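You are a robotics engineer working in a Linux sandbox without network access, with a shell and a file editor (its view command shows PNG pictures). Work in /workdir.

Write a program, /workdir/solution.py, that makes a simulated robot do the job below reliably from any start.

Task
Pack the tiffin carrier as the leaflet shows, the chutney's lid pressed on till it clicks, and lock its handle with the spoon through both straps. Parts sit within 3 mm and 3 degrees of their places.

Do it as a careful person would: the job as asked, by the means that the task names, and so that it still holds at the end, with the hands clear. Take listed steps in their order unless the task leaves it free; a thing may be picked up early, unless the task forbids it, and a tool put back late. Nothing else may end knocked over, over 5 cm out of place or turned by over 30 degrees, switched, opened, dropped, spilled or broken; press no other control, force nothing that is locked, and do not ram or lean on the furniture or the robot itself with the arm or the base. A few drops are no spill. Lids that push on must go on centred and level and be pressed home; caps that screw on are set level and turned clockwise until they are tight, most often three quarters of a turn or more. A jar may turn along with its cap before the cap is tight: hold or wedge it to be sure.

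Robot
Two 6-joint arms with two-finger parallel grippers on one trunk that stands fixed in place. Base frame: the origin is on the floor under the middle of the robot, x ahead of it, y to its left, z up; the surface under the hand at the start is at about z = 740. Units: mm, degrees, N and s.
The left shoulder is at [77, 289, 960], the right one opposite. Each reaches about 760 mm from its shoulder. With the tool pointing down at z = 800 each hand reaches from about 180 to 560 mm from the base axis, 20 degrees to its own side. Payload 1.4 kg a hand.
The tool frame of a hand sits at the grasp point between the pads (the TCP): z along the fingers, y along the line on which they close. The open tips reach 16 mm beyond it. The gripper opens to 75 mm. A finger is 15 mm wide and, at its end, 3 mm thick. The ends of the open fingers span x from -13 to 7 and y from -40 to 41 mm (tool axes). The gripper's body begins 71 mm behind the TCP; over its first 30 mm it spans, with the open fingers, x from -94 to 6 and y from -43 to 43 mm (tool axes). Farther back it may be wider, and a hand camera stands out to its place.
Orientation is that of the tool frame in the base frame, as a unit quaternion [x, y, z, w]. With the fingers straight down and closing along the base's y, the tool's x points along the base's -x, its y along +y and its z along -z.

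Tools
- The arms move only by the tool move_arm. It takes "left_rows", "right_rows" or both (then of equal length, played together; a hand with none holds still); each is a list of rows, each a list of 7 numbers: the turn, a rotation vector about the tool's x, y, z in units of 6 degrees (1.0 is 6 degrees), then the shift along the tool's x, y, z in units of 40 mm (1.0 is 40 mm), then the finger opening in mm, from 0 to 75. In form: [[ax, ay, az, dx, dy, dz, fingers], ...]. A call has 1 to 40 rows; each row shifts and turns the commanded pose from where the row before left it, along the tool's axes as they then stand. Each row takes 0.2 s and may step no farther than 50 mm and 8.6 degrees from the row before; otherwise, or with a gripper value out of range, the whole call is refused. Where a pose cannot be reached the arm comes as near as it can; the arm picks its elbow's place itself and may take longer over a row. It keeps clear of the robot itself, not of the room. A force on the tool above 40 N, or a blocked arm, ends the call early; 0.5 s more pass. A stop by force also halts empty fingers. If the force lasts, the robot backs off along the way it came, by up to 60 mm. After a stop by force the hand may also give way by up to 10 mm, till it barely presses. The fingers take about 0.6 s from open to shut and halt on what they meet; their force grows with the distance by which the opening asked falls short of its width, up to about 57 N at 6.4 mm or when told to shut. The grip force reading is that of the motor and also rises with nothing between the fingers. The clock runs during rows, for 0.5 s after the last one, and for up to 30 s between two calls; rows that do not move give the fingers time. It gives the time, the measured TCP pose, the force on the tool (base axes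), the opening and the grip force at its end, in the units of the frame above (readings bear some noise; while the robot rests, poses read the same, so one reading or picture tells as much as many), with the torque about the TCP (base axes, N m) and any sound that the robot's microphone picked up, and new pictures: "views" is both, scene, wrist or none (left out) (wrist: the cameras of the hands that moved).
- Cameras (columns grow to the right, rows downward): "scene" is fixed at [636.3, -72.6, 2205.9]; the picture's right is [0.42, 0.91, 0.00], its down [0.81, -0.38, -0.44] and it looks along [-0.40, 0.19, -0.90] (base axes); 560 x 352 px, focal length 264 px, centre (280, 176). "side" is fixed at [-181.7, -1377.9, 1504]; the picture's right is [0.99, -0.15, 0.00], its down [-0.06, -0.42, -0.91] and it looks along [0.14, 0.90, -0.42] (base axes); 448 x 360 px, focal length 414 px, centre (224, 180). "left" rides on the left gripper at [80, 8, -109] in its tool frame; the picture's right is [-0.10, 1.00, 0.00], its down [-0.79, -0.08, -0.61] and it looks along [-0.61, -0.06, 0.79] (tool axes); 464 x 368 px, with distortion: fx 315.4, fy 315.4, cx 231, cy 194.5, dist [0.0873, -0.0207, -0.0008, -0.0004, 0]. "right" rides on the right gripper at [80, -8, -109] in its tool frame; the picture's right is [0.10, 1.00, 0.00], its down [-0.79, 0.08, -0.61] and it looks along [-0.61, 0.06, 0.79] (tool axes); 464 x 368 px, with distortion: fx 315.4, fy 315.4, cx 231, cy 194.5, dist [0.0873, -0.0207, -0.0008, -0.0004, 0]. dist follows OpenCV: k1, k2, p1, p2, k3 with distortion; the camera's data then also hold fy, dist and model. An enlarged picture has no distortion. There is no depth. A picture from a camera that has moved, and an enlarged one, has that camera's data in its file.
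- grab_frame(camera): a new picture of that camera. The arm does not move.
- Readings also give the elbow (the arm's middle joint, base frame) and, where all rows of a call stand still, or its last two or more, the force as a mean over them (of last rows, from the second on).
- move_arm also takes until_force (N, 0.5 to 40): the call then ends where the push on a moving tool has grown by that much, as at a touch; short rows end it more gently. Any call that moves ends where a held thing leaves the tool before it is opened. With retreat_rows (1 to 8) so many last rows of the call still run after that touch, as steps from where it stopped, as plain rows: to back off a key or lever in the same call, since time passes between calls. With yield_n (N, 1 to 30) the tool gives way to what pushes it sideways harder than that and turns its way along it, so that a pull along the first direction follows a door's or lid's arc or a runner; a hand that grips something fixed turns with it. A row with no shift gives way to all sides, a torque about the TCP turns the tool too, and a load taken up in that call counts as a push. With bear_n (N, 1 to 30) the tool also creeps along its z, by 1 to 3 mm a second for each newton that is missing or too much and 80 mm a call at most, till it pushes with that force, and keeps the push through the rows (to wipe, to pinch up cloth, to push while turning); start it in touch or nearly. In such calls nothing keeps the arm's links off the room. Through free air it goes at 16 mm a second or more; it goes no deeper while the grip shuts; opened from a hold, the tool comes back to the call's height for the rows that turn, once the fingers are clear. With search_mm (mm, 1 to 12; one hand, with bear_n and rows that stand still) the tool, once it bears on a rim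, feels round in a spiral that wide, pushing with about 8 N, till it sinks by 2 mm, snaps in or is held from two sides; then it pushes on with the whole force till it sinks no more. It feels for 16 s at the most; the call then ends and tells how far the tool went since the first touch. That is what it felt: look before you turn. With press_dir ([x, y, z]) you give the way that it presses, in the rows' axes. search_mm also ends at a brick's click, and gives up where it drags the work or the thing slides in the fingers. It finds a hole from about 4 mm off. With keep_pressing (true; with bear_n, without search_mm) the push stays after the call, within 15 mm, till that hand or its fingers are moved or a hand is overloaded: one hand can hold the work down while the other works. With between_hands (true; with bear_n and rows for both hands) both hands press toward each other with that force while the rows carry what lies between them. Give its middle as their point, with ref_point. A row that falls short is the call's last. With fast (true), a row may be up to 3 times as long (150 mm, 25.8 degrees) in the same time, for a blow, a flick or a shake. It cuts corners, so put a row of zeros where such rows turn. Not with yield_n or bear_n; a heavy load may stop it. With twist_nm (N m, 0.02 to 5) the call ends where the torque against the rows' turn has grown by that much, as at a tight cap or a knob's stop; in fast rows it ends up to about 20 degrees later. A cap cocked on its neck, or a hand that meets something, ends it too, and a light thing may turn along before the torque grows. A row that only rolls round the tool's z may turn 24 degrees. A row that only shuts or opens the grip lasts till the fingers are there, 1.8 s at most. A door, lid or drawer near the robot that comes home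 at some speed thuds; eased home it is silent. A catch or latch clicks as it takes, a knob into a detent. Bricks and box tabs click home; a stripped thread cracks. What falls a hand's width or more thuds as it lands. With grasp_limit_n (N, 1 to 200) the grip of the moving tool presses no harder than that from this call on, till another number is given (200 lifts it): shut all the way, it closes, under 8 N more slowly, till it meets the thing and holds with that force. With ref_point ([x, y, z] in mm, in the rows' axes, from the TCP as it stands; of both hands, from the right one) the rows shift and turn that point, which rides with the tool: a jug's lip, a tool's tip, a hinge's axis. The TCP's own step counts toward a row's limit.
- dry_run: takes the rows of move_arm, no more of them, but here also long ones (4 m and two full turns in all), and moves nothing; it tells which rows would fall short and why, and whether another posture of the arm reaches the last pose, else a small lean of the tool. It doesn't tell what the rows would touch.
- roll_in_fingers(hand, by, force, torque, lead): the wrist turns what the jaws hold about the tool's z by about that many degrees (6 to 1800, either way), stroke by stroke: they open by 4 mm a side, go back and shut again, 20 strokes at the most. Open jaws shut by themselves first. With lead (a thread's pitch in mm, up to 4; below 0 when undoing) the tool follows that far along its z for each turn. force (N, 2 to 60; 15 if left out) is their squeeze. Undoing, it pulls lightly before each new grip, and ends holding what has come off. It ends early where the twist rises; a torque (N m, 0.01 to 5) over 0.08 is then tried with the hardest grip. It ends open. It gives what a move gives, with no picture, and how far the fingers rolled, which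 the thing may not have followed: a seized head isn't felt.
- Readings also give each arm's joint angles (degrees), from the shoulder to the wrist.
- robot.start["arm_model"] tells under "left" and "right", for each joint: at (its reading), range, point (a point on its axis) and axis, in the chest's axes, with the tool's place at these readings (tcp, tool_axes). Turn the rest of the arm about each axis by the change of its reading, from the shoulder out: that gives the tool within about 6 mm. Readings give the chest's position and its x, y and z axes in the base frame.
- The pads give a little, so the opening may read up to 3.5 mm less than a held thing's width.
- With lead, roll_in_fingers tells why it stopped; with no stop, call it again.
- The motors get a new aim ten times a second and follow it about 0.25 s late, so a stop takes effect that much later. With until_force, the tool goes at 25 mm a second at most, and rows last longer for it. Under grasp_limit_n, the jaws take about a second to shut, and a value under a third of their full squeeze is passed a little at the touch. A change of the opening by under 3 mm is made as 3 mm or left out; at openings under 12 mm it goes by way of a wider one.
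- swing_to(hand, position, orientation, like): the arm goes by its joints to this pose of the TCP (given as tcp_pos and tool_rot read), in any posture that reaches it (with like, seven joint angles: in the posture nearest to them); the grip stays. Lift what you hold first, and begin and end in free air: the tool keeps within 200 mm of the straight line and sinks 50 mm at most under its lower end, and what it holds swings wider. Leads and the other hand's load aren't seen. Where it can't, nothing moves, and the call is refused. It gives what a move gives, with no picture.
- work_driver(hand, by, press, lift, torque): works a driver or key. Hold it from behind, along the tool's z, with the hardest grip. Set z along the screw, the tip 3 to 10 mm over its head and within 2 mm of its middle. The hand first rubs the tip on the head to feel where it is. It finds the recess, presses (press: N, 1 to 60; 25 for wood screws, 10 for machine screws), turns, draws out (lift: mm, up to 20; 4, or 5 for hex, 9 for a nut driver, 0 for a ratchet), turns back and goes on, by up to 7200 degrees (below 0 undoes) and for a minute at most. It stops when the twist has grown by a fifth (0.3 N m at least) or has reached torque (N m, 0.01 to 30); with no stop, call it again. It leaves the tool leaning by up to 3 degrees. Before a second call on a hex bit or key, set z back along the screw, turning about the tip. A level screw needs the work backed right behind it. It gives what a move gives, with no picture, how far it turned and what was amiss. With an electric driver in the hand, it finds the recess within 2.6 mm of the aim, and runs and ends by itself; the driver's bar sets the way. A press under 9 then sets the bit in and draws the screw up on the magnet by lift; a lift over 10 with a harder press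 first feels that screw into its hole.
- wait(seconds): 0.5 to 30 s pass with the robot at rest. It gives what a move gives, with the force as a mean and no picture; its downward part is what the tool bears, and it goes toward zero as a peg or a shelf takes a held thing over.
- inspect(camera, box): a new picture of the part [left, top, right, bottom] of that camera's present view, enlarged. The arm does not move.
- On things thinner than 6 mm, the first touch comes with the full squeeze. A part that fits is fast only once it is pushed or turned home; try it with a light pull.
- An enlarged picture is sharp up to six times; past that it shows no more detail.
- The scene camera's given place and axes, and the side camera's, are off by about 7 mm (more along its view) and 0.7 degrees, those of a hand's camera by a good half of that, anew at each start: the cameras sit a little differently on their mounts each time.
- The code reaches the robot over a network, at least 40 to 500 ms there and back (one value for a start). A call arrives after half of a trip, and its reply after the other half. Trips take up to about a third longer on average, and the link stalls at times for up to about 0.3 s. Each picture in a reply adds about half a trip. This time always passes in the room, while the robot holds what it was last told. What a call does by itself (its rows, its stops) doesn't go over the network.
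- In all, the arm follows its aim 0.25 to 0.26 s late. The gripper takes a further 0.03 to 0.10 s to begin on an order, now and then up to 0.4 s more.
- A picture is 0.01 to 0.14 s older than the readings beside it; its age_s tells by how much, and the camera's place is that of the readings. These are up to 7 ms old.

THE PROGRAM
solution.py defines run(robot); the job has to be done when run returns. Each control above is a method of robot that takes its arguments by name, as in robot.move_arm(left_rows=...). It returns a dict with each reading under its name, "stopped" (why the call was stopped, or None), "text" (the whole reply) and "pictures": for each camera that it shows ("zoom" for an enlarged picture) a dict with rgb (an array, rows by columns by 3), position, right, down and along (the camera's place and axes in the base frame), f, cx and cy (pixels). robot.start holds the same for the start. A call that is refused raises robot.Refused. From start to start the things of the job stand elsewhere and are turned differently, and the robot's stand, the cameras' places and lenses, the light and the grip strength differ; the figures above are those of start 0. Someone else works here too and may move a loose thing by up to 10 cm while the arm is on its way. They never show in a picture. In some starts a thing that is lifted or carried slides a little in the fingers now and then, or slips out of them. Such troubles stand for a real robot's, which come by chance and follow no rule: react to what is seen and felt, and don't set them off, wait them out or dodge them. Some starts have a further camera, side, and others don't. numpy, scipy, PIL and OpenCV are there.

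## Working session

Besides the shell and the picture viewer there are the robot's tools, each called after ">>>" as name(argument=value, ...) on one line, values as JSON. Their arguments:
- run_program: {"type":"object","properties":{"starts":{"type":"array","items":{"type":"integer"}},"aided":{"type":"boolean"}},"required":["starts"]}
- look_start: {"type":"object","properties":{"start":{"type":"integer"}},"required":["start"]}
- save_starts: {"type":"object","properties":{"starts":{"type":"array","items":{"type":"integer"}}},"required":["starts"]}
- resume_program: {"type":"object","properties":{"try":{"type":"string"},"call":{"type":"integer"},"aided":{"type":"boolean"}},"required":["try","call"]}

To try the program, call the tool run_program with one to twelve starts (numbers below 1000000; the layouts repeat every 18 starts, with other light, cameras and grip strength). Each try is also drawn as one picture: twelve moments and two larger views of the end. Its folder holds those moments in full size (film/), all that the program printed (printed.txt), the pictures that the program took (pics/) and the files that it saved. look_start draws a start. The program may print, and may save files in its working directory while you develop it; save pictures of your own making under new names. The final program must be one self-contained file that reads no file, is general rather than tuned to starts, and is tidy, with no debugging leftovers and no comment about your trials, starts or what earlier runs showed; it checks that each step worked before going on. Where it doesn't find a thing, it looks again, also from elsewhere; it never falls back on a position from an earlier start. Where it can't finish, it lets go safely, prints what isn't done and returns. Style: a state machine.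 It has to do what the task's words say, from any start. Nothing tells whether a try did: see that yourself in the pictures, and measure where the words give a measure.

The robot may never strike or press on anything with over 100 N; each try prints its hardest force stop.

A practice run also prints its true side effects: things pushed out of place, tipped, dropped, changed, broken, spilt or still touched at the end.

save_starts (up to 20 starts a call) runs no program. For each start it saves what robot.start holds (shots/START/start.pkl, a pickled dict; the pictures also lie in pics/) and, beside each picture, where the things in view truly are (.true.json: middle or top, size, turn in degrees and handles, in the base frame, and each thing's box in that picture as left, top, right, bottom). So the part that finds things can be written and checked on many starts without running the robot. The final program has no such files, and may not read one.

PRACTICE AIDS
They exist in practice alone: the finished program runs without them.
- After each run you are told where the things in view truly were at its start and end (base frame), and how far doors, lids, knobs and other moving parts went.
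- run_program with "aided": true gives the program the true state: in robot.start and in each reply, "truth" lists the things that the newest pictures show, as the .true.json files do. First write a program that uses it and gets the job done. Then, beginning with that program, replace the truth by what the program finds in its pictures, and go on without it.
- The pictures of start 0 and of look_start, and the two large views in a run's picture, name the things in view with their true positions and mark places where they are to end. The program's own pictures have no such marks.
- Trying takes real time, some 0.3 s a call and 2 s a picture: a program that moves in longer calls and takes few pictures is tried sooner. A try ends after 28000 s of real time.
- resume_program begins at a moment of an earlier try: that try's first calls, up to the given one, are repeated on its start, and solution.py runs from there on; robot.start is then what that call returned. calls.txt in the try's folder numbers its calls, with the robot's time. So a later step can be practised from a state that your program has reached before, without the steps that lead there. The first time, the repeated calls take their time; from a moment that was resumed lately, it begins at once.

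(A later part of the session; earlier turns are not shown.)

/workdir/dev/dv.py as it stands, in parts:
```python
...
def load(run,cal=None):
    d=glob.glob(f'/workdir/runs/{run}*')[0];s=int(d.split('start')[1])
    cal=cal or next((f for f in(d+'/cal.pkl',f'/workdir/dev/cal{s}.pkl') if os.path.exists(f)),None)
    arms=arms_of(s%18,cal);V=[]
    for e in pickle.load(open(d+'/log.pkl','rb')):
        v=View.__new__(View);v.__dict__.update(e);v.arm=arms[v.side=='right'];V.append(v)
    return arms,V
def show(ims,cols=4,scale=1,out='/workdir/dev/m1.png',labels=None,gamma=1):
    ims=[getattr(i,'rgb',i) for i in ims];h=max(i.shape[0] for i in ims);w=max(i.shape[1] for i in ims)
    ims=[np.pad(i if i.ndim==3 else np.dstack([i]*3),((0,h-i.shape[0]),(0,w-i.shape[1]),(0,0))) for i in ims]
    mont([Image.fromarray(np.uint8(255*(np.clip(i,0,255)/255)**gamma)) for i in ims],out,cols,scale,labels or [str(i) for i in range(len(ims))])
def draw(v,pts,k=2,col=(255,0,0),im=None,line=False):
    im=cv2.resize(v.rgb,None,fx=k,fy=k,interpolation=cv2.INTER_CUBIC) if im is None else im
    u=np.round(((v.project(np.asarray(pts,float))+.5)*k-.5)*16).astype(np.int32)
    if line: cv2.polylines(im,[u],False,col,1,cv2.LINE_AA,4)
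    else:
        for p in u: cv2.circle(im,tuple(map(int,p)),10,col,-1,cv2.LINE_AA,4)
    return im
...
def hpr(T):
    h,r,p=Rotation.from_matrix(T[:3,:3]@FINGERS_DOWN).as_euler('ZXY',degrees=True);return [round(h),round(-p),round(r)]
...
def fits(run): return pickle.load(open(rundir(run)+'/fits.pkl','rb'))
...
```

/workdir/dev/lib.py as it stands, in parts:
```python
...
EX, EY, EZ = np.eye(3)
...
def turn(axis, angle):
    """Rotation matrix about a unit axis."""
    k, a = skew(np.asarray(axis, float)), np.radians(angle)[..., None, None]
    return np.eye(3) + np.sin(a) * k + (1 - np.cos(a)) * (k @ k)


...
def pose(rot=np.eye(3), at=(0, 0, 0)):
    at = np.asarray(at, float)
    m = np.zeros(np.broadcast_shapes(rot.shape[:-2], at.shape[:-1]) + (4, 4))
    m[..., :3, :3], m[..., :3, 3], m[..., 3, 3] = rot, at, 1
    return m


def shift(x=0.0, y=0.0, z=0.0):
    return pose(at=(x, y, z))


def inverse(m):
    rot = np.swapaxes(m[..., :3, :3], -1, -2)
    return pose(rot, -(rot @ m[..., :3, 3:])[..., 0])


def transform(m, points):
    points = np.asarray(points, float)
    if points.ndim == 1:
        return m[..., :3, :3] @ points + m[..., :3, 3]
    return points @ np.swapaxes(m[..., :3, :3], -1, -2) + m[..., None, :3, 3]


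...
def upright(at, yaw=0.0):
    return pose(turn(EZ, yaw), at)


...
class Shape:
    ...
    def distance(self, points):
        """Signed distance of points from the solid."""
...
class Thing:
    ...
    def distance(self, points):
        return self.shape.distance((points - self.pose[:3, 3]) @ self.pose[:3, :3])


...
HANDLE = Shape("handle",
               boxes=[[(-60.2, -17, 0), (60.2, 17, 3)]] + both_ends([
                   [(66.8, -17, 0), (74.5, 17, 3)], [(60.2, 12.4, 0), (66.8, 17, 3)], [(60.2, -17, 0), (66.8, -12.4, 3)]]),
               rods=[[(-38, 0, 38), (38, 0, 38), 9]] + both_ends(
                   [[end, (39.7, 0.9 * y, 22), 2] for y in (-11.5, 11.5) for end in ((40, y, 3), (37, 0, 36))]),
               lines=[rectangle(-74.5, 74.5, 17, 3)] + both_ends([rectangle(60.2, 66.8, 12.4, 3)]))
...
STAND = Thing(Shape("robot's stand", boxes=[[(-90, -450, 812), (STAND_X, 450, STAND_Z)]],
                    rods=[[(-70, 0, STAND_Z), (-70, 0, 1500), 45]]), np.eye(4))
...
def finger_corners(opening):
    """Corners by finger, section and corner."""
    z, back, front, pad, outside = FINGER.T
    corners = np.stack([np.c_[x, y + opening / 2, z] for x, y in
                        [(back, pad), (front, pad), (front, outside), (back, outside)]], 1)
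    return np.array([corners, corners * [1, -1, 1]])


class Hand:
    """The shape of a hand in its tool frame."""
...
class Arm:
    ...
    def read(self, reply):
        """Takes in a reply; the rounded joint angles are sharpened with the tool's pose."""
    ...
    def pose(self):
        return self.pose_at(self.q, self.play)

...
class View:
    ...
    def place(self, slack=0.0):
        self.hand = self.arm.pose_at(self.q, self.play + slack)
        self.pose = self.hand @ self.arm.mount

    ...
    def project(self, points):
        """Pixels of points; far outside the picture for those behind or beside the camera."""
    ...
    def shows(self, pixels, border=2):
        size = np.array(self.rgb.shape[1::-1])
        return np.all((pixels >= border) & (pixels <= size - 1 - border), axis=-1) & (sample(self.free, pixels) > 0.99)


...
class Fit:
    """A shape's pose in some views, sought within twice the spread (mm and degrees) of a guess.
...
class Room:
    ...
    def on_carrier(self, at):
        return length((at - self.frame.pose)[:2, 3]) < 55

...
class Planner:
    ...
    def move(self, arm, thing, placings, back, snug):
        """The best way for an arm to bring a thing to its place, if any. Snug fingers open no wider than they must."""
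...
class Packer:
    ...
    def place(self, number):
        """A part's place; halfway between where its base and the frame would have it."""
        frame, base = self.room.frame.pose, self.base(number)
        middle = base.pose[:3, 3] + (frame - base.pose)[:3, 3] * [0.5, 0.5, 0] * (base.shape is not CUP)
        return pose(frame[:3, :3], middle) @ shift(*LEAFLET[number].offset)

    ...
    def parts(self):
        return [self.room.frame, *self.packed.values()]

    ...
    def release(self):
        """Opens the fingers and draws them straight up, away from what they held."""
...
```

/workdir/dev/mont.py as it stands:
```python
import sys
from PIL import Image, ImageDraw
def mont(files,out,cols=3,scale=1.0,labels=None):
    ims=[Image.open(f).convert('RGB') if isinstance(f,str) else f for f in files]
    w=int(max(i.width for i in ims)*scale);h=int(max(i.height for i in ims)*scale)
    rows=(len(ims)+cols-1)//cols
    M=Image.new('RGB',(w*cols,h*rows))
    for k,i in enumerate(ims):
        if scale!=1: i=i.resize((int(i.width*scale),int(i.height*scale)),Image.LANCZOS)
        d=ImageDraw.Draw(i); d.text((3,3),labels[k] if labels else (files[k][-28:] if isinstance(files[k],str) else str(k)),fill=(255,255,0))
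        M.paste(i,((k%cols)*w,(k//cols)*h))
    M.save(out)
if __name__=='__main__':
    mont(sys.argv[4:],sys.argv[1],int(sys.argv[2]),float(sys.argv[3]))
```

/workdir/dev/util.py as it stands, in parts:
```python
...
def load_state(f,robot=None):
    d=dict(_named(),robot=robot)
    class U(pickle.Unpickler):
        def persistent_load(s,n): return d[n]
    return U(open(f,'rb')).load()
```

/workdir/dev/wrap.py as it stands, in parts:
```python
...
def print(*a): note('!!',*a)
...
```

```bash
cd /workdir/dev; export OMP_NUM_THREADS=1 OPENBLAS_NUM_THREADS=1; cat > t1.py <<'E'
from dv import *
np.set_printoptions(precision=2,sign='+',floatmode='fixed')
X=[]
for s in(1,2,5,6):
    d=f'/workdir/runs/039_start{s}';calls=pickle.load(open(d+'/calls.pkl','rb'))
    for f in sorted(glob.glob(d+'/state*release.pkl')):
        p,_=load_state(f);a=p.move.arm;n=int(os.path.basename(f)[5:9]);q=a.q.copy();lead=a.aim-a.q
        a.read(calls[n][2]);dq=a.q-q;X.append(np.c_[lead,dq])
        if np.abs(dq[:5]).max()>.25: print(s,n,a.held.shape.name[:5],lead,dq,round(calls[n][2]['time']-calls[n-1][2].get('time',0),1))
X=np.array(X)
for j in range(6):
    m=np.abs(X[:,j,1])>.1;print(j,m.mean().round(2),np.mean(np.sign(X[m,j,0])==np.sign(X[m,j,1])).round(2))
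E
python3 t1.py
```

```text
1 171 tin [+0.05 +0.93 -0.02 +0.10 -0.01 +0.35] [+0.09 +0.37 -0.01 -0.08 +0.01 +0.09] 1.8
1 221 paddu [-0.03 +0.02 -0.02 +0.31 -0.01 -0.33] [-0.01 -0.00 +0.01 +0.30 +0.01 -0.05] 1.6
1 833 tin [+0.02 +0.96 +0.09 -0.08 +0.55 +0.01] [-0.01 -0.02 +0.01 +0.00 +0.42 -0.01] 1.6
1 1009 laddu [+0.00 -0.01 -0.03 +0.34 +0.07 +0.03] [-0.00 -0.01 -0.12 +0.69 +0.00 +0.00] 1.6
1 1121 lid [-0.07 +0.94 +0.01 -0.55 -0.03 -0.40] [+0.04 +0.00 -0.03 -0.63 +0.00 -0.01] 1.8
2 181 tin [+0.02 +0.02 +0.75 -0.01 +0.00 -0.04] [-0.02 -0.04 +0.07 -0.30 +0.01 -0.02] 1.8
2 352 paddu [+0.00 +0.00 +0.00 +0.00 +0.48 +0.00] [+0.10 +0.02 +0.02 -0.38 +0.40 +0.11] 1.8
2 527 paddu [-0.02 +0.80 -0.07 -0.29 +0.01 +0.25] [+0.02 +0.32 -0.18 -0.10 +0.03 +0.21] 1.6
2 595 paddu [-0.02 -0.06 +0.05 -0.07 -0.51 -0.29] [-0.07 -0.07 +0.18 -0.36 -0.22 -0.28] 1.6
2 638 tin [+0.08 +0.91 +0.09 -0.11 +0.09 -0.39] [+0.06 +0.02 +0.01 -0.40 +0.08 -0.31] 1.7
2 693 idli [-0.09 +0.12 +0.37 +0.25 -0.01 -0.12] [-0.08 -0.04 +0.91 -0.21 -0.01 -0.10] 1.6
2 796 idli [-0.08 +0.07 -0.07 +0.04 +0.02 +0.25] [-0.07 +0.08 -0.29 +0.22 -0.03 +0.02] 1.7
2 848 idli [+0.02 -0.02 +0.01 -0.47 -0.01 -0.02] [+0.02 -0.06 +0.04 -0.46 -0.02 -0.02] 1.8
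2 1270 chutn [+0.05 +1.13 +0.01 -0.01 -0.56 +0.11] [+0.05 +0.67 -0.38 +0.53 -0.11 +0.01] 1.8
2 1403 handl [+0.02 +1.12 -0.21 +0.25 -0.09 +0.27] [-0.03 +0.90 -0.53 +0.16 -0.08 -0.01] 1.8
5 307 paddu [+0.03 +0.12 +0.28 +0.14 -0.04 +0.00] [-0.00 -0.04 +0.38 -0.09 +0.01 +0.00] 2.0
6 146 tin [-0.01 +0.80 +0.01 -0.67 -0.01 +0.04] [-0.06 +0.13 -0.08 -0.50 -0.00 -0.08] 1.8
6 448 paddu [+0.07 -0.05 +0.60 -0.38 +0.07 +0.02] [+0.08 -0.01 +0.81 -0.69 +0.05 +0.02] 1.8
6 504 paddu [+0.10 -0.01 +0.01 -0.42 -0.18 +0.44] [-0.01 +0.00 -0.02 -0.41 -0.10 +0.29] 1.8
6 747 tin [+0.08 +1.07 +0.15 -0.69 +0.02 +0.05] [+0.03 +0.11 -0.01 -0.82 +0.05 +0.07] 1.8
6 873 idli [+0.03 +0.98 +0.01 -0.66 -0.05 +0.01] [-0.04 +0.08 -0.02 -0.31 +0.00 +0.02] 1.6
0 0.03 1.0
1 0.12 1.0
2 0.22 0.81
3 0.37 0.81
4 0.14 0.9
5 0.19 0.93
```

View /workdir/dev/m1.png

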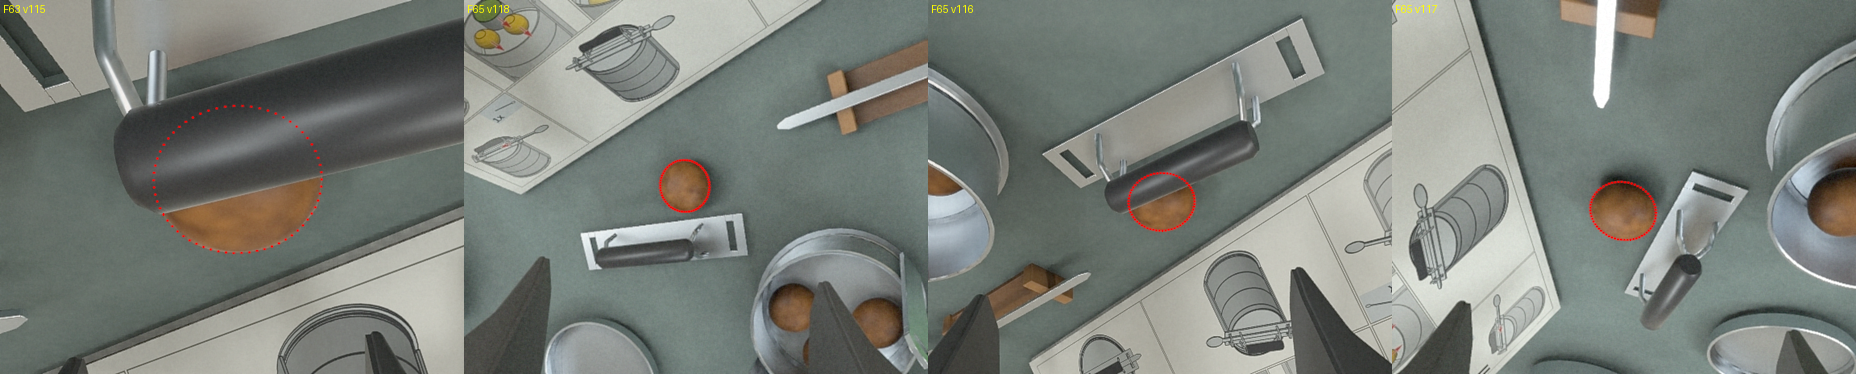

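```bash
cd /workdir; awk '$1>=103 && $1<=166' runs/039_start5/trace.txt | cut -c1-150; cd dev; export OMP_NUM_THREADS=1 OPENBLAS_NUM_THREADS=1; cat > t1.py <<'E'
from dv import *
arms,V=load('039_start5');p,_=load_state(glob.glob('/workdir/runs/039_start5/state0103_orient*')[0])
print([(s.name,l) for s,l in p.missing],[(t.shape.name,t.pose[:2,3].round()) for t in p.room.things if not t.shape.soft])
out=[]
for i,v in enumerate(V):
    v.screening=[STAND];r=[]
    for at in([577,136,740],[546,42,740]):
        T=upright(at,-107)
        if v.shows(v.project(transform(T,HANDLE.skin))).mean()>.5: r.append('%.2f'%Fit(HANDLE,T,[v],np.array([2,2,1,0,0,1])).support)
        else: r.append('-')
    if r!=['-','-']: out.append(f"{v.call}{v.side[0]}:{'/'.join(r)}")
print(' '.join(out))
E
python3 t1.py
```

```text
103 -- orient 39
103 -- choose 39
103 -- search 39
162 F0 handle [77, 76, 78] [579.8 137.4 738.4] d [2.2 2.8 -4.7 0 0 1.4] sup 0.98 seen 2.37 [0.1 0.2 0.2 0 0 0.2]
162 F1 handle [77, 76, 78] [579.8 137.4 738.4] d [-0.8 -0.1 -3.6 0 0 1.4] sup 0.98 seen 2.37 [0.1 0.2 0.2 0 0 0.2]
162 F2 handle [77, 78, 76] [674.9 -6.7 744.6] d [7.3 -3.3 2.6 0 0 1.8] sup 0.39 seen 1.62 [0.5 0.5 0.6 0 0 0.6]
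162 F3 handle [77, 78, 76] [674.8 -6.3 745.1] d [7.2 -2.9 2 0 0 1.6] sup 0.40 seen 1.62 [0.5 0.5 0.6 0 0 0.6]
162 -- choose 47
164 == MOVE 0 tin r 160,20,0 113,20,0 m-0.3 
165 fingers r (24,) 24.3 0.1
[('handle', None)] [('frame', array([443., -72.])), ('tin', array([634., 309.])), ('tin', array([302., 292.])), ('tin', array([280.,  95.])), ('lid', array([456., 160.])), ('spoon rest', array([ 577., -187.])), ('spoon', array([ 578., -177.])), ('chutney cup', array([295., -16.])), ('chutney lid', array([306., -98.]))]
4l:1.00/- 14l:1.00/0.38 16l:0.97/0.49 20l:0.95/- 26l:0.98/- 38l:0.97/0.57 42l:0.99/0.45 43l:0.99/0.50 45l:0.99/0.63 47l:1.00/- 49l:0.99/- 62r:0.93/0.44 64r:0.99/- 68r:1.00/0.39 72r:-/0.53 74r:0.99/- 78r:0.97/0.54 84r:0.97/0.43 88r:0.99/0.40 90r:0.99/0.54 98r:0.98/0.47 100r:0.96/0.48 106l:0.98/0.48 108l:0.98/- 116l:0.98/- 117l:0.99/- 118l:0.99/- 120l:0.99/0.45 124l:1.00/0.46 128l:0.95/- 135r:-/0.20 143r:-/0.39 145r:0.99/0.56 153r:-/0.24 155r:0.97/0.38 158r:0.99/0.45 160l:1.00/0.44 162l:0.95/0.34 187r:-/0.19 194l:-/0.27 232r:0.80/0.43 334r:-/0.32 337r:0.46/0.33 338r:0.49/0.30 353r:-/0.54 363r:-/0.19 375l:0.49/0.99 377r:0.33/0.98 379r:0.36/0.98 389l:0.55/0.98 391r:0.30/0.99 393l:-/0.98 403l:-/0.97 405r:0.47/0.99 407r:0.34/0.97 417l:-/0.99 419r:0.32/0.98 421l:0.39/0.96 432l:-/0.99 434r:0.39/0.95 436l:0.58/0.99 447l:0.51/0.99 449r:0.37/0.97 451l:0.42/0.93
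```

```bash
cd /workdir/dev; export OMP_NUM_THREADS=1 OPENBLAS_NUM_THREADS=1; cat > t1.py <<'E'
from dv import *
np.set_printoptions(precision=1,sign='+',floatmode='fixed')
rows=[]
for d in sorted(glob.glob('/workdir/runs/039*')):
    fs=sorted(glob.glob(d+'/state*'),key=lambda f:(int(os.path.basename(f)[5:9]),os.path.getmtime(f)));calls=pickle.load(open(d+'/calls.pkl','rb'))
    F=pickle.load(open(d+'/fits.pkl','rb'));fc={int(l.split()[1][1:]):int(l.split()[0]) for l in open(d+'/trace.txt') if l.split()[1][0]=='F'}
    for i,f in enumerate(fs):
        if f.endswith('fetch.pkl'): n0=int(os.path.basename(f)[5:9])
        if not f.endswith('release.pkl'): continue
        p,_=load_state(f);a=p.move.arm
        if not p.direct or not a.held.shape.soft: continue
        sh=a.held.shape;n=int(os.path.basename(f)[5:9]);pl=p.place(p.number)
        c=next(k for k in range(n0+1,n) if calls[k][1].get('grasp_limit_n')==2)
        pre=[k for k in fc if n0<fc[k]<=c and F[k]['shape']==sh.name];ih=[k for k in fc if c<fc[k]<=n and F[k]['shape']==sh.name]
        a.read(calls[c][2]);g0=transform(inverse(a.pose)@F[pre[-1]]['pose'],sh.middle);y0=g0[1];g0[1]=0
        p,_=load_state(f);a=p.move.arm;a.read(calls[n][2]);g=transform(a.grasp,sh.middle)
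        nx=[x for x in fs[i+1:] if x.endswith('check.pkl')];m=int(os.path.basename(nx[0])[5:9]);nx=[x for x in fs if int(os.path.basename(x)[5:9])>m]
        q,_=load_state(nx[0]);e2=(q.move.thing.pose-q.place(p.number))[:3,3];h=hpr(a.pose);R=turn(EZ,h[0])
        r=[((e2-transform(a.pose,x)+transform(pl,sh.middle))@R)[:2] for x in(g,g*[1,0,1],g0)]
        again=p.room.on_carrier(F[pre[-1]]['pose'])
        if not again: print(d[-2:],'%2d'%p.number,sh.name[:3],a.side[0],'%4d %3d %3d'%tuple(h),'w%.0f'%calls[c][2][a.side+'_gripper_width'],'g',g,'g0',g0[[0,2]],'y0 %+.1f'%y0,r[1],r[2],ih);rows.append(np.ravel(r))
print(np.mean(rows,0),np.std(rows,0),1.48*np.median(np.abs(rows),0))
E
python3 t1.py
```

```text
t1  2 pad l   21 -15  -5 w37 g [ -1.8  -0.3 +11.4] g0 [ -1.4 +12.0] y0 +1.5 [+0.8 -1.1] [+1.3 -1.1] [22, 25]
t1  1 pad r  136  25 -10 w36 g [ -0.2  +0.2 +10.4] g0 [ +2.3 +10.8] y0 +0.0 [-0.8 -0.6] [+1.3 -0.4] [34, 37, 44]
t1  4 pad l  -35  25 -10 w36 g [ +1.4  -0.5 +11.3] g0 [ +1.2 +10.6] y0 -0.3 [+0.4 +0.8] [+0.5 +0.7] [55, 58, 64, 67, 68, 69, 76]
t1  7 idl l   31 -15   0 w44 g [ -0.8  -0.2 +11.5] g0 [ -3.6 +11.1] y0 -0.9 [+1.1 +0.1] [-1.7 +0.0] [180, 183]
t1  6 idl r  -41 -15   4 w44 g [ -0.7  +0.2 +11.9] g0 [ -2.5 +11.1] y0 -0.5 [-0.2 -0.9] [-2.1 -0.8] [192, 196]
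t1  8 idl r   -4  35   0 w44 g [ -2.9  -0.8 +14.1] g0 [ -1.7 +11.8] y0 -0.5 [-1.3 +0.0] [+1.0 +0.0] [207, 211, 217]
t1 12 lad l -134  40   5 w32 g [ +0.6  -1.6 +12.7] g0 [+1.4 +8.4] y0 -3.1 [-1.9 -1.3] [+1.4 -1.1] [252, 255, 262]
t1 11 lad r  131  35  -5 w31 g [ -3.9  +0.6 +11.5] g0 [-3.0 +9.4] y0 +0.9 [+0.6 -1.6] [+2.6 -1.7] [274, 277, 283]
t2  1 pad r  -22 -20   5 w36 g [ -1.5  +0.5 +11.7] g0 [ -1.8 +11.7] y0 -0.0 [+0.1 +0.7] [-0.2 +0.7] [19, 23]
t2  2 pad l -131  25  10 w36 g [-5.4 +0.6 +9.4] g0 [ -3.6 +10.7] y0 +0.8 [-2.2 -1.7] [-1.1 -2.1] [50, 53, 59]
t2  3 pad r   38  25  10 w36 g [ -0.3  +1.4 +10.5] g0 [ -0.1 +10.4] y0 +0.7 [+1.1 +0.4] [+1.3 +0.4] [108, 111, 117]
t2  4 pad r  -26  25 -10 w35 g [ -1.9  +1.3 +13.6] g0 [ -0.7 +11.2] y0 -2.1 [+1.5 -1.0] [+3.6 -1.3] [132, 135, 141]
t2  6 idl r  -28 -15   4 w44 g [ -2.3  +0.5 +10.1] g0 [-3.8 +9.3] y0 +0.7 [-0.0 +0.3] [-1.7 +0.4] [164, 167]
t2  7 idl r   89   5   4 w44 g [-2.5 +0.4 +9.7] g0 [-3.7 +9.9] y0 -1.1 [+1.0 +1.0] [-0.2 +1.0] [195, 198]
t2  8 idl r    8  35   0 w43 g [ -2.8  +2.9 +14.6] g0 [ -1.4 +10.9] y0 -2.0 [-1.2 -1.7] [+2.1 -1.7] [208, 211, 218, 219]
t2 11 lad r  -32   5   5 w31 g [ -1.1  +0.3 +10.6] g0 [ -1.5 +10.6] y0 +1.5 [+0.7 -0.3] [+0.3 -0.3] [320, 323]
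t2 12 lad r   43   0  -5 w31 g [-3.0 +0.5 +9.7] g0 [-3.4 +9.6] y0 +0.1 [+0.0 +1.0] [-0.3 +1.0] [333, 336]
t5  1 pad r   -6   0  10 w32 g [ -2.1  -0.1 +10.1] g0 [ -3.0 +10.0] y0 -1.1 [+1.2 +0.3] [+0.2 +0.3] [20, 23]
t5  2 pad r   23  -5 -10 w36 g [ -1.2  -0.4 +10.4] g0 [ -1.4 +10.1] y0 -1.5 [+2.7 -0.7] [+2.5 -0.8] [32, 35]
t5  3 pad r   43  25  10 w36 g [ -0.7  +0.5 +11.4] g0 [ -0.8 +10.6] y0 -1.9 [-0.2 -1.1] [+0.0 -0.9] [45, 48, 54]
t6  1 pad r   -1   5  10 w33 g [-2.1 -0.4 +9.6] g0 [ -3.4 +11.3] y0 -0.2 [+1.4 -0.4] [-0.1 -0.7] [12, 15]
t6  2 pad l -126  25  10 w34 g [ +1.0  -1.9 +11.7] g0 [ +0.5 +10.3] y0 +0.4 [-0.9 -0.5] [-0.7 -0.2] [24, 27, 33]
t6  3 pad r   50  25  10 w35 g [ +1.2  -0.7 +10.8] g0 [ -1.4 +10.8] y0 +0.2 [+7.7 -0.3] [+5.4 -0.1] [84, 85, 88, 89, 90, 96, 97]
t6  4 pad l  -15  25 -10 w34 g [ -2.2  -0.2 +11.7] g0 [ -1.4 +10.3] y0 -0.5 [-0.9 -0.8] [+0.5 -1.0] [165, 168, 174]
t6  6 idl l  -55  10  -4 w42 g [+0.5 -0.2 +9.6] g0 [ -0.6 +10.6] y0 -1.4 [+1.2 +0.7] [-0.1 +0.7] [200, 203]
t6  7 idl l   61 -10   4 w43 g [-3.0 -0.1 +7.8] g0 [-4.4 +7.7] y0 -1.6 [-0.5 -0.4] [-2.0 -0.4] [216, 219]
t6  8 idl r   19  35   0 w43 g [ -1.8  +1.5 +13.9] g0 [ -0.7 +11.5] y0 +0.5 [-0.3 -1.1] [+2.0 -1.1] [229, 232, 238]
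t6 11 lad r   -5   5  15 w31 g [ -2.2  -0.6 +11.3] g0 [ -4.2 +11.2] y0 -0.8 [+1.1 +0.5] [-0.9 +0.6] [295, 298]
t6 12 lad l -115  40   0 w31 g [ +0.7  -1.2 +10.6] g0 [+2.6 +8.8] y0 -1.2 [-0.3 +0.2] [+2.3 +0.2] [308, 311, 317]
[+0.4 -0.4 +0.4 -0.3 +0.6 -0.3] [+1.8 +1.4 +1.8 +0.8 +1.7 +0.8] [+1.3 +1.2 +1.3 +1.0 +1.9 +1.0]
```

```bash
cd /workdir; t(){ awk -v a=$2 -v b=$3 '$1>=a && $1<=b' runs/039_start$1/trace.txt | grep -v -E " (frame|tin) \[" | sed 's/seen.*//' | cut -c1-110; echo; }; t 1 294 316; t 1 374 397; t 2 860 870; t 6 527 555
```

```text
294 settle 0.8 l [324.8 -103.3 766.9] [-0.3 0.3 0.6 0.1 0 0.1] F [-2.7 4 1.9]
295 fingers l (31, 2) 36.0 2.1
297 settle 0.4 l [318.8 -96.4 804.5] [0.2 0.3 -0.2 0 -0.1 0.] F [2.1 -3.8 -1.3]
298 settle 1.1 l [312 -87.9 828.7] [0.9 0.1 -0.7 0.2 0 -0.1] F [2 -4.2 -1.7]
300 F55 paddu [82] [315.2 -90.9 806.3] d [-1.9 1.2 0.7 0 0 0.] sup 1.00 
300 -- sight 72
302 -- bring 72
305 F58 paddu [84] [423.3 31 811.2] d [-0.4 0.3 0 0 0 0.] sup 0.95 
305 -- lower 72
311 F64 paddu [86, 87] [421.9 31.4 812.3] d [-1.7 0.6 1.1 -1.2 0.1 -0.1] sup 0.96 
312 settle 0.7 l [421.4 35.5 825.9] [0.2 -0.6 0.1 -0.1 -0.1 -0.2] F [0.5 -0.4 1.1]
313 settle 0.3 l [421.5 35.1 809.9] [0 -0.2 0 -0.2 -0.1 0.] F [0.6 1.4 1.8]
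316 settle 6.4 l [421.5 35.3 793.9] [4.2 -2.8 3.8 -0.1 -0.1 -0.1] F [-0.7 0.3 -0.5]
316 !! Setback: the paddu is held up
316 -- recover 76

376 settle 1.0 r [385.1 -90.9 803.9] [-0.8 -0.1 -0.6 0.1 0.3 0.] F [-1.1 -1.5 -1.5]
377 settle 0.5 r [376.6 -94.3 828.3] [0.5 0 0.1 0.2 -0.1 0.1] F [1.4 -0.2 -2.4]
379 F87 paddu [98] [383 -92.7 807.1] d [0.1 -0.3 0.8 0 0 -0.] sup 1.00 
379 -- sight 87
381 -- bring 88
384 F91 paddu [100] [428.8 78.6 814.5] d [0.3 -0.1 0.5 0 0 -0.] sup 0.95 
384 -- lower 88
390 F97 paddu [102, 103] [427.1 78.9 815.5] d [-1.4 0 1.4 1.6 1.2 0.1] sup 0.93 
394 settle 0.3 r [424.1 71.1 825.2] [0.1 0 0.3 0.1 0.3 0.1] F [-1.7 -1.9 0.1]
395 settle 1.2 r [424.2 71.1 809.5] [-0.8 -0.3 -0.8 -0.1 0 0.] F [0 -0.9 1.1]
396 settle 1.0 r [424.2 71.1 793.3] [0.3 0.3 0.9 0.1 -0.1 0.] F [-0.3 0 0.2]
397 !! move_arm stopped in row 6 (right hand): the held thing left the tool; the commanded pose is now the mea
397 !! Setback: the right arm was stopped: stopped in row 6 (right hand): the held thing left the tool; the co
397 -- recover 91

860 fingers l (48,) 47.9 0.1
863 F228 idli [185] [445.7 -37 789.5] d [-0.9 -1 0.9 0 0 -0.] sup 0.98 
864 settle 1.0 l [446 -36.1 840.5] [0.6 0.4 -0.7 0 0.1 -0.1] F [-0.6 2.5 1.1]
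865 F229 idli [186] [445.7 -37 790.1] d [0 0 0.6 0 0 0.] sup 0.98 
867 settle 1.1 l [446.2 -35.9 825.5] [0.6 0.1 -0.9 -0.2 -0.1 -0.] F [0.2 -0.2 0.1]
868 settle 0.9 l [445.9 -36.1 811.1] [-0.7 -0.3 -0.4 -0.1 0 0.] F [0.1 -0.3 0.5]
869 fingers l (37, 2) 44.5 1.7
870 !! move_arm stopped in row 8 (left hand): the held thing left the tool; the commanded pose is now the meas
870 !! Setback: the left arm was stopped: stopped in row 8 (left hand): the held thing left the tool; the comm
870 -- recover 182

527 settle 1.0 r [466.6 81.5 770.4] [-0.5 0.2 -0.8 0.2 -0.4 0.1] F [-1.5 -2.2 0.5]
528 fingers r (31, 2) 35.6 1.4
530 settle 1.4 r [466.9 82.1 797.5] [0.4 0.6 1.2 -0.3 0.2 0.1] F [-3.7 -2.2 -1.]
532 settle 1.7 r [466.6 81.5 825.4] [-0.6 0.1 -1.6 0 -0.1 0.1] F [1.1 1.7 -0.7]
535 F130 paddu [122] [457.7 49.1 874.7] d [-0.6 -0.7 -0.1 0 0 -0.] sup 0.90 
535 -- sight 110
537 -- bring 110
540 F133 paddu [124] [469.1 81.7 812.3] d [-0.1 -0.3 -0.4 0 0 -0.] sup 0.86 
540 -- lower 110
546 F139 paddu [126, 127] [468.5 81.6 813.1] d [-0.7 -0.5 0.4 1.4 1.7 -0.1] sup 0.99 
554 settle 1.0 r [468.5 77.9 826.1] [0.4 0.1 -0.9 0.1 0 0.] F [-3.5 -2.5 0.]
555 !! move_arm stopped in row 6 (right hand): the held thing left the tool; the commanded pose is now the mea
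555 !! Setback: the right arm was stopped: stopped in row 6 (right hand): the held thing left the tool; the co
555 -- recover 114
```

```bash
cd /workdir/dev; export OMP_NUM_THREADS=1 OPENBLAS_NUM_THREADS=1; cat > t1.py <<'E'
from dv import *
np.set_printoptions(precision=1)
for s,n,zs in((1,305,(32,20,16,0)),(1,384,(16,8,0)),(6,540,(48,40,32,0))):
    p,_=load_state(glob.glob(f'/workdir/runs/039_start{s}/state{n:04d}_lower*')[0])
    for z in zs:
        T=shift(z=z)@p.way[-1];r=[]
        for t in p.parts()[:2]:
            l=transform(inverse(T),t.skin);d=Hand(36).distance(l);i=d.argmin();r+=[t.shape.name,'%.1f'%d[i],l[i]]
        print(s,n,round(T[2,3]),*r)
arms,V=load('039_start1');ims=[]
for n in(86,87,102,103):
    v=V[n];w,H=v.scr[0];im=None
    for f in finger_corners(w):
        for c in range(4): im=draw(v,transform(H,f[:,c]),1.7,im=im,line=True)
    ims.append(im)
show(ims,2,gamma=.55)
E
python3 t1.py; awk '$1>=425 && $1<=449' ../runs/039_start6/trace.txt | grep -v -E " (frame|tin) \[" | sed 's/seen.*//' | cut -c1-110
```

```text
1 305 810 frame 6.1 [   9.8   48.7 -102.4] tin 15.9 [ -9.3 -23.1  31.4]
1 305 798 frame 6.8 [  10.5   46.9 -106. ] tin 9.3 [-14.3 -25.2  20.7]
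1 305 794 frame 6.6 [  12.5   47.8 -101.6] tin 9.4 [-16.  -25.9  17.1]
1 305 778 frame 7.3 [  13.2   48.  -100.2] tin 6.6 [-24.1 -26.8   3.1]
1 384 794 frame 4.5 [  21.3  -22.5 -133.3] tin 11.1 [-18.4  25.9  18.3]
1 384 786 frame 4.1 [  20.3  -22.  -135.4] tin 8.0 [-27.  -26.6   2.7]
1 384 778 frame 4.4 [  19.4  -21.6 -137.5] tin 4.8 [-29.4 -27.3  -5.3]
6 540 827 frame 6.6 [   9.4  -49.4 -101.8] tin 27.5 [-13.9 -29.9  41.2]
6 540 819 frame 6.9 [   9.8  -49.7 -100.5] tin 21.5 [-17.2 -28.5  34. ]
6 540 811 frame 6.3 [  10.9  -48.  -103.3] tin 16.6 [-8.7 24.  32. ]
6 540 779 frame 7.1 [  12.3  -48.6 -100.4] tin 7.0 [-24.8  25.7   3.9]
430 F96 paddu [104, 105] [471.3 80.3 813.1] d [-2.3 -0.6 -0.2 1.4 -0.2 0.1] sup 0.80 
430 F97 paddu [104, 105] [471.2 82.3 813.2] d [-2.4 1.4 -0.1 12.7 3.2 -0.1] sup 0.87 
435 settle 0.9 r [469.1 79 827.8] [-0.8 -0.2 0.6 0 -0.2 -0.1] F [-1.7 -1.6 -1.7]
438 settle 1.2 r [468.6 78.9 812.2] [-0.8 -0.4 -0.8 0 -0.3 0.] F [-1.9 -2.6 -0.4]
441 settle 1.6 r [468.8 79 796.] [-1 -1 -0.6 -0.3 -0.1 0.1] F [-3.5 -3.6 -0.9]
444 settle 1.9 r [469.1 79 779.8] [0.6 0.9 1.5 0.1 -0.4 0.] F [-2.1 -1 1.]
448 settle 0.5 r [470.3 79.5 778.6] [-0.5 -0.1 0.3 0 -0.5 -0.1] F [1.8 1.9 -0.2]
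448 -- release 93
449 fingers r (42,) 41.5 0.1
```

View /workdir/dev/m1.png

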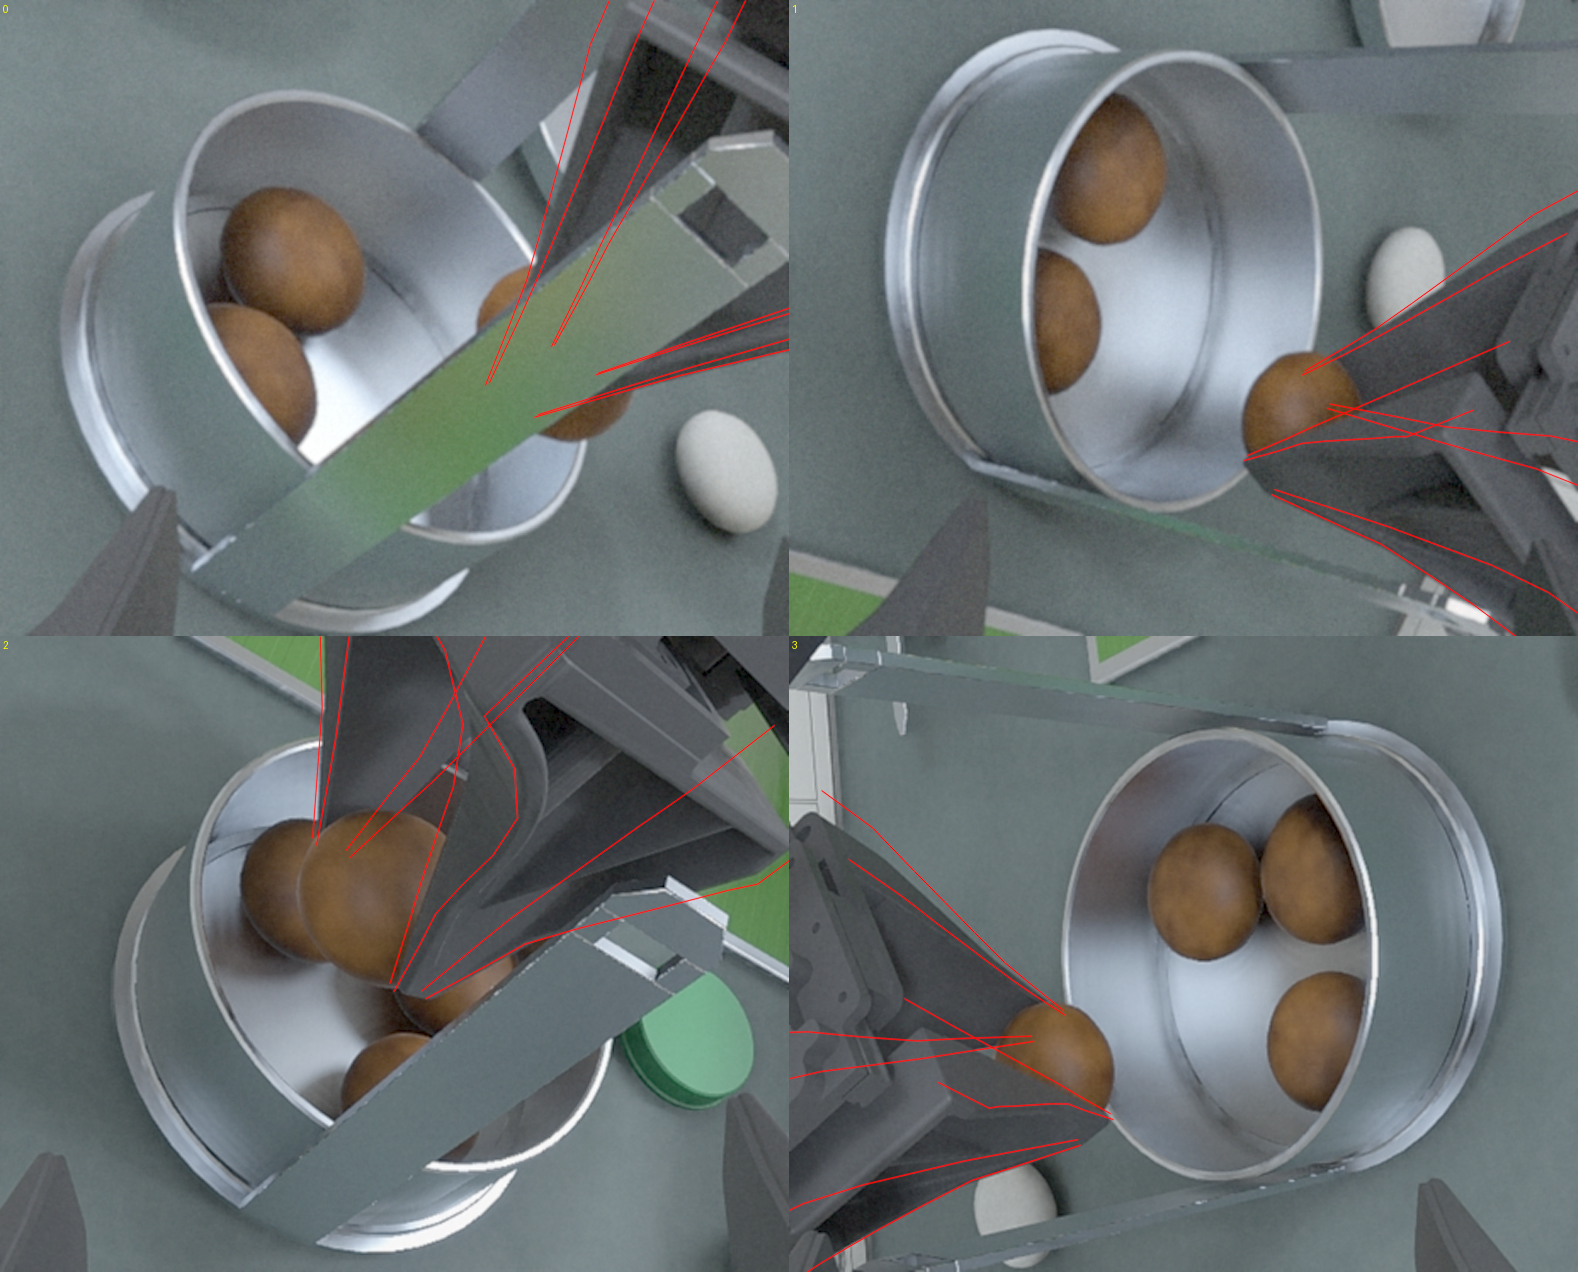

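```bash
cd /workdir; grep -h -E "fingers . \((31|37|25)[.0]*, [0-9.]+\)" runs/0[1-3]*/trace.txt | awk '{printf "%s%s %s/%s; ",$4,$5,$6,$7}'; cd dev; cat > t1.py <<'E'
from dv import *
for s,h,a,b in((1,'right',375,398),(6,'right',528,556),(5,'right',246,266),(1,'left',295,345)):
    calls=pickle.load(open(f'/workdir/runs/039_start{s}/calls.pkl','rb'))
    print('\n',s,' '.join('%.1f/%.1f'%(o[h+'_gripper_width'],o[h+'_finger_force']) for n,k,o in calls[a-1:b] if n=='move_arm'))
E
python3 t1.py
```

```text
(31,3) 35.6/2.3; (31,3) 32.9/4.6; (31,3) 32.9/3.7; (31,3) 35.3/2.3; (31,3) 32.9/4.6; (31,3) 33.3/5.0; (31.0,3) 33.3/5.0; (31.0,3) 33.3/5.5; (31.0,3) 33.3/5.0; (31,3) 32.9/4.1; (31,3) 32.2/5.4; (37,3) 41.8/4.3; (37,3) 43.0/2.5; (31,3) 32.9/5.8; (37,3) 43.4/3.0; (37,2) 42.5/2.0; (37.0,2) 37.3/0.0; (37,2) 43.6/3.3; (37,2) 41.8/4.6; (25,2) 30.4/5.8; (25,2) 31.7/5.2; (25,2) 31.3/4.9; (25,2) 31.1/6.2; (31,2) 36.6/2.1; (31,2) 36.3/1.8; (31,2) 36.0/2.1; (31.0,2) 36.0/2.0; (31,2) 36.3/1.7; (31.0,2) 31.0/1.5; (31,2) 36.3/1.7; (31,2) 34.7/3.6; (31,2) 36.0/1.4; (37,2) 44.3/1.6; (37,2) 43.7/5.0; (37,2) 44.0/2.4; (25,2) 31.6/5.6; (25,2) 31.3/6.1; (31,2) 36.5/1.6; (31,2) 35.3/1.8; (31,2) 36.5/1.8; (31,2) 36.5/1.8; (31,2) 32.3/5.1; (31,2) 36.5/2.0; (31,2) 31.2/6.1; (31,2) 35.3/1.0; (37,2) 44.5/2.0; (37,2) 41.8/5.1; (37,2) 43.7/4.8; (37,2) 43.3/3.0; (37,2) 44.5/1.7; (37.0,2) 36.5/0.1; (37,2) 42.2/6.5; (25,2) 30.8/4.6; (25,2) 31.2/3.7; (31,2) 32.2/5.6; (31,2) 36.4/1.8; (31,2) 36.1/1.1; (31,2) 32.9/3.7; (31,2) 34.4/3.4; (31,2) 36.3/1.0; (31,2) 32.9/3.8; (31,2) 34.7/3.2; (31,2) 36.0/1.3; (31,2) 35.6/1.4; (31.0,2) 31.0/0.0; (31,2) 34.4/3.3; (31,2) 34.4/3.2; (37,2) 43.4/2.0; (37,2) 41.9/4.8; (37,2) 43.7/3.7; (37,2) 43.1/2.3; (37,2) 42.8/1.2; (37,2) 44.3/1.6; (25,2) 30.7/5.4; (25,2) 31.0/5.2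; 
 1 36.3/1.9 36.3/2.5 36.3/1.7 36.3/1.3 36.3/1.7 36.3/1.7 36.3/1.7 36.3/1.7 36.3/2.2 36.3/1.0 36.3/1.4 36.3/1.4 36.3/1.4 36.3/2.1 36.3/1.7 36.3/2.6 31.0/1.3 31.0/1.5

 6 35.6/1.4 35.6/1.8 35.6/1.4 35.6/1.9 35.6/1.6 35.6/0.6 35.6/1.4 35.6/1.6 35.6/1.1 35.6/1.5 35.6/1.4 35.6/1.4 35.6/1.4 35.6/2.5 35.6/1.5 35.6/1.4 35.6/1.3 35.6/1.5 35.6/1.9 35.6/1.8 35.6/0.6 31.0/0.0 31.0/0.0

 5 32.2/5.9 32.2/6.1 32.2/5.5 32.2/5.1 32.2/5.4 32.2/5.6 32.2/5.9 32.2/5.6 32.2/5.9 32.2/5.5 32.2/5.2 32.2/5.9 32.2/5.5 42.1/0.1 42.1/0.1 42.1/0.0 42.1/0.0

 1 36.0/2.1 36.0/2.1 36.0/2.6 36.0/1.8 36.0/2.5 36.0/1.9 36.0/2.4 36.0/2.1 36.0/1.7 36.0/2.0 36.0/2.6 36.0/1.6 36.0/2.1 36.0/2.1 36.0/2.0 36.0/1.8 36.0/2.0 36.0/2.0 36.0/2.5 36.0/2.0 36.0/2.0 34.4/3.3 34.4/2.7 34.4/2.5 34.4/2.5 34.4/2.4 34.4/3.1 34.4/2.2 34.4/2.3 34.4/2.6 34.4/2.5 34.4/2.2 34.4/2.7 34.4/2.9 34.4/2.2 34.4/2.6 34.4/2.3 34.4/2.4 34.4/2.1
```

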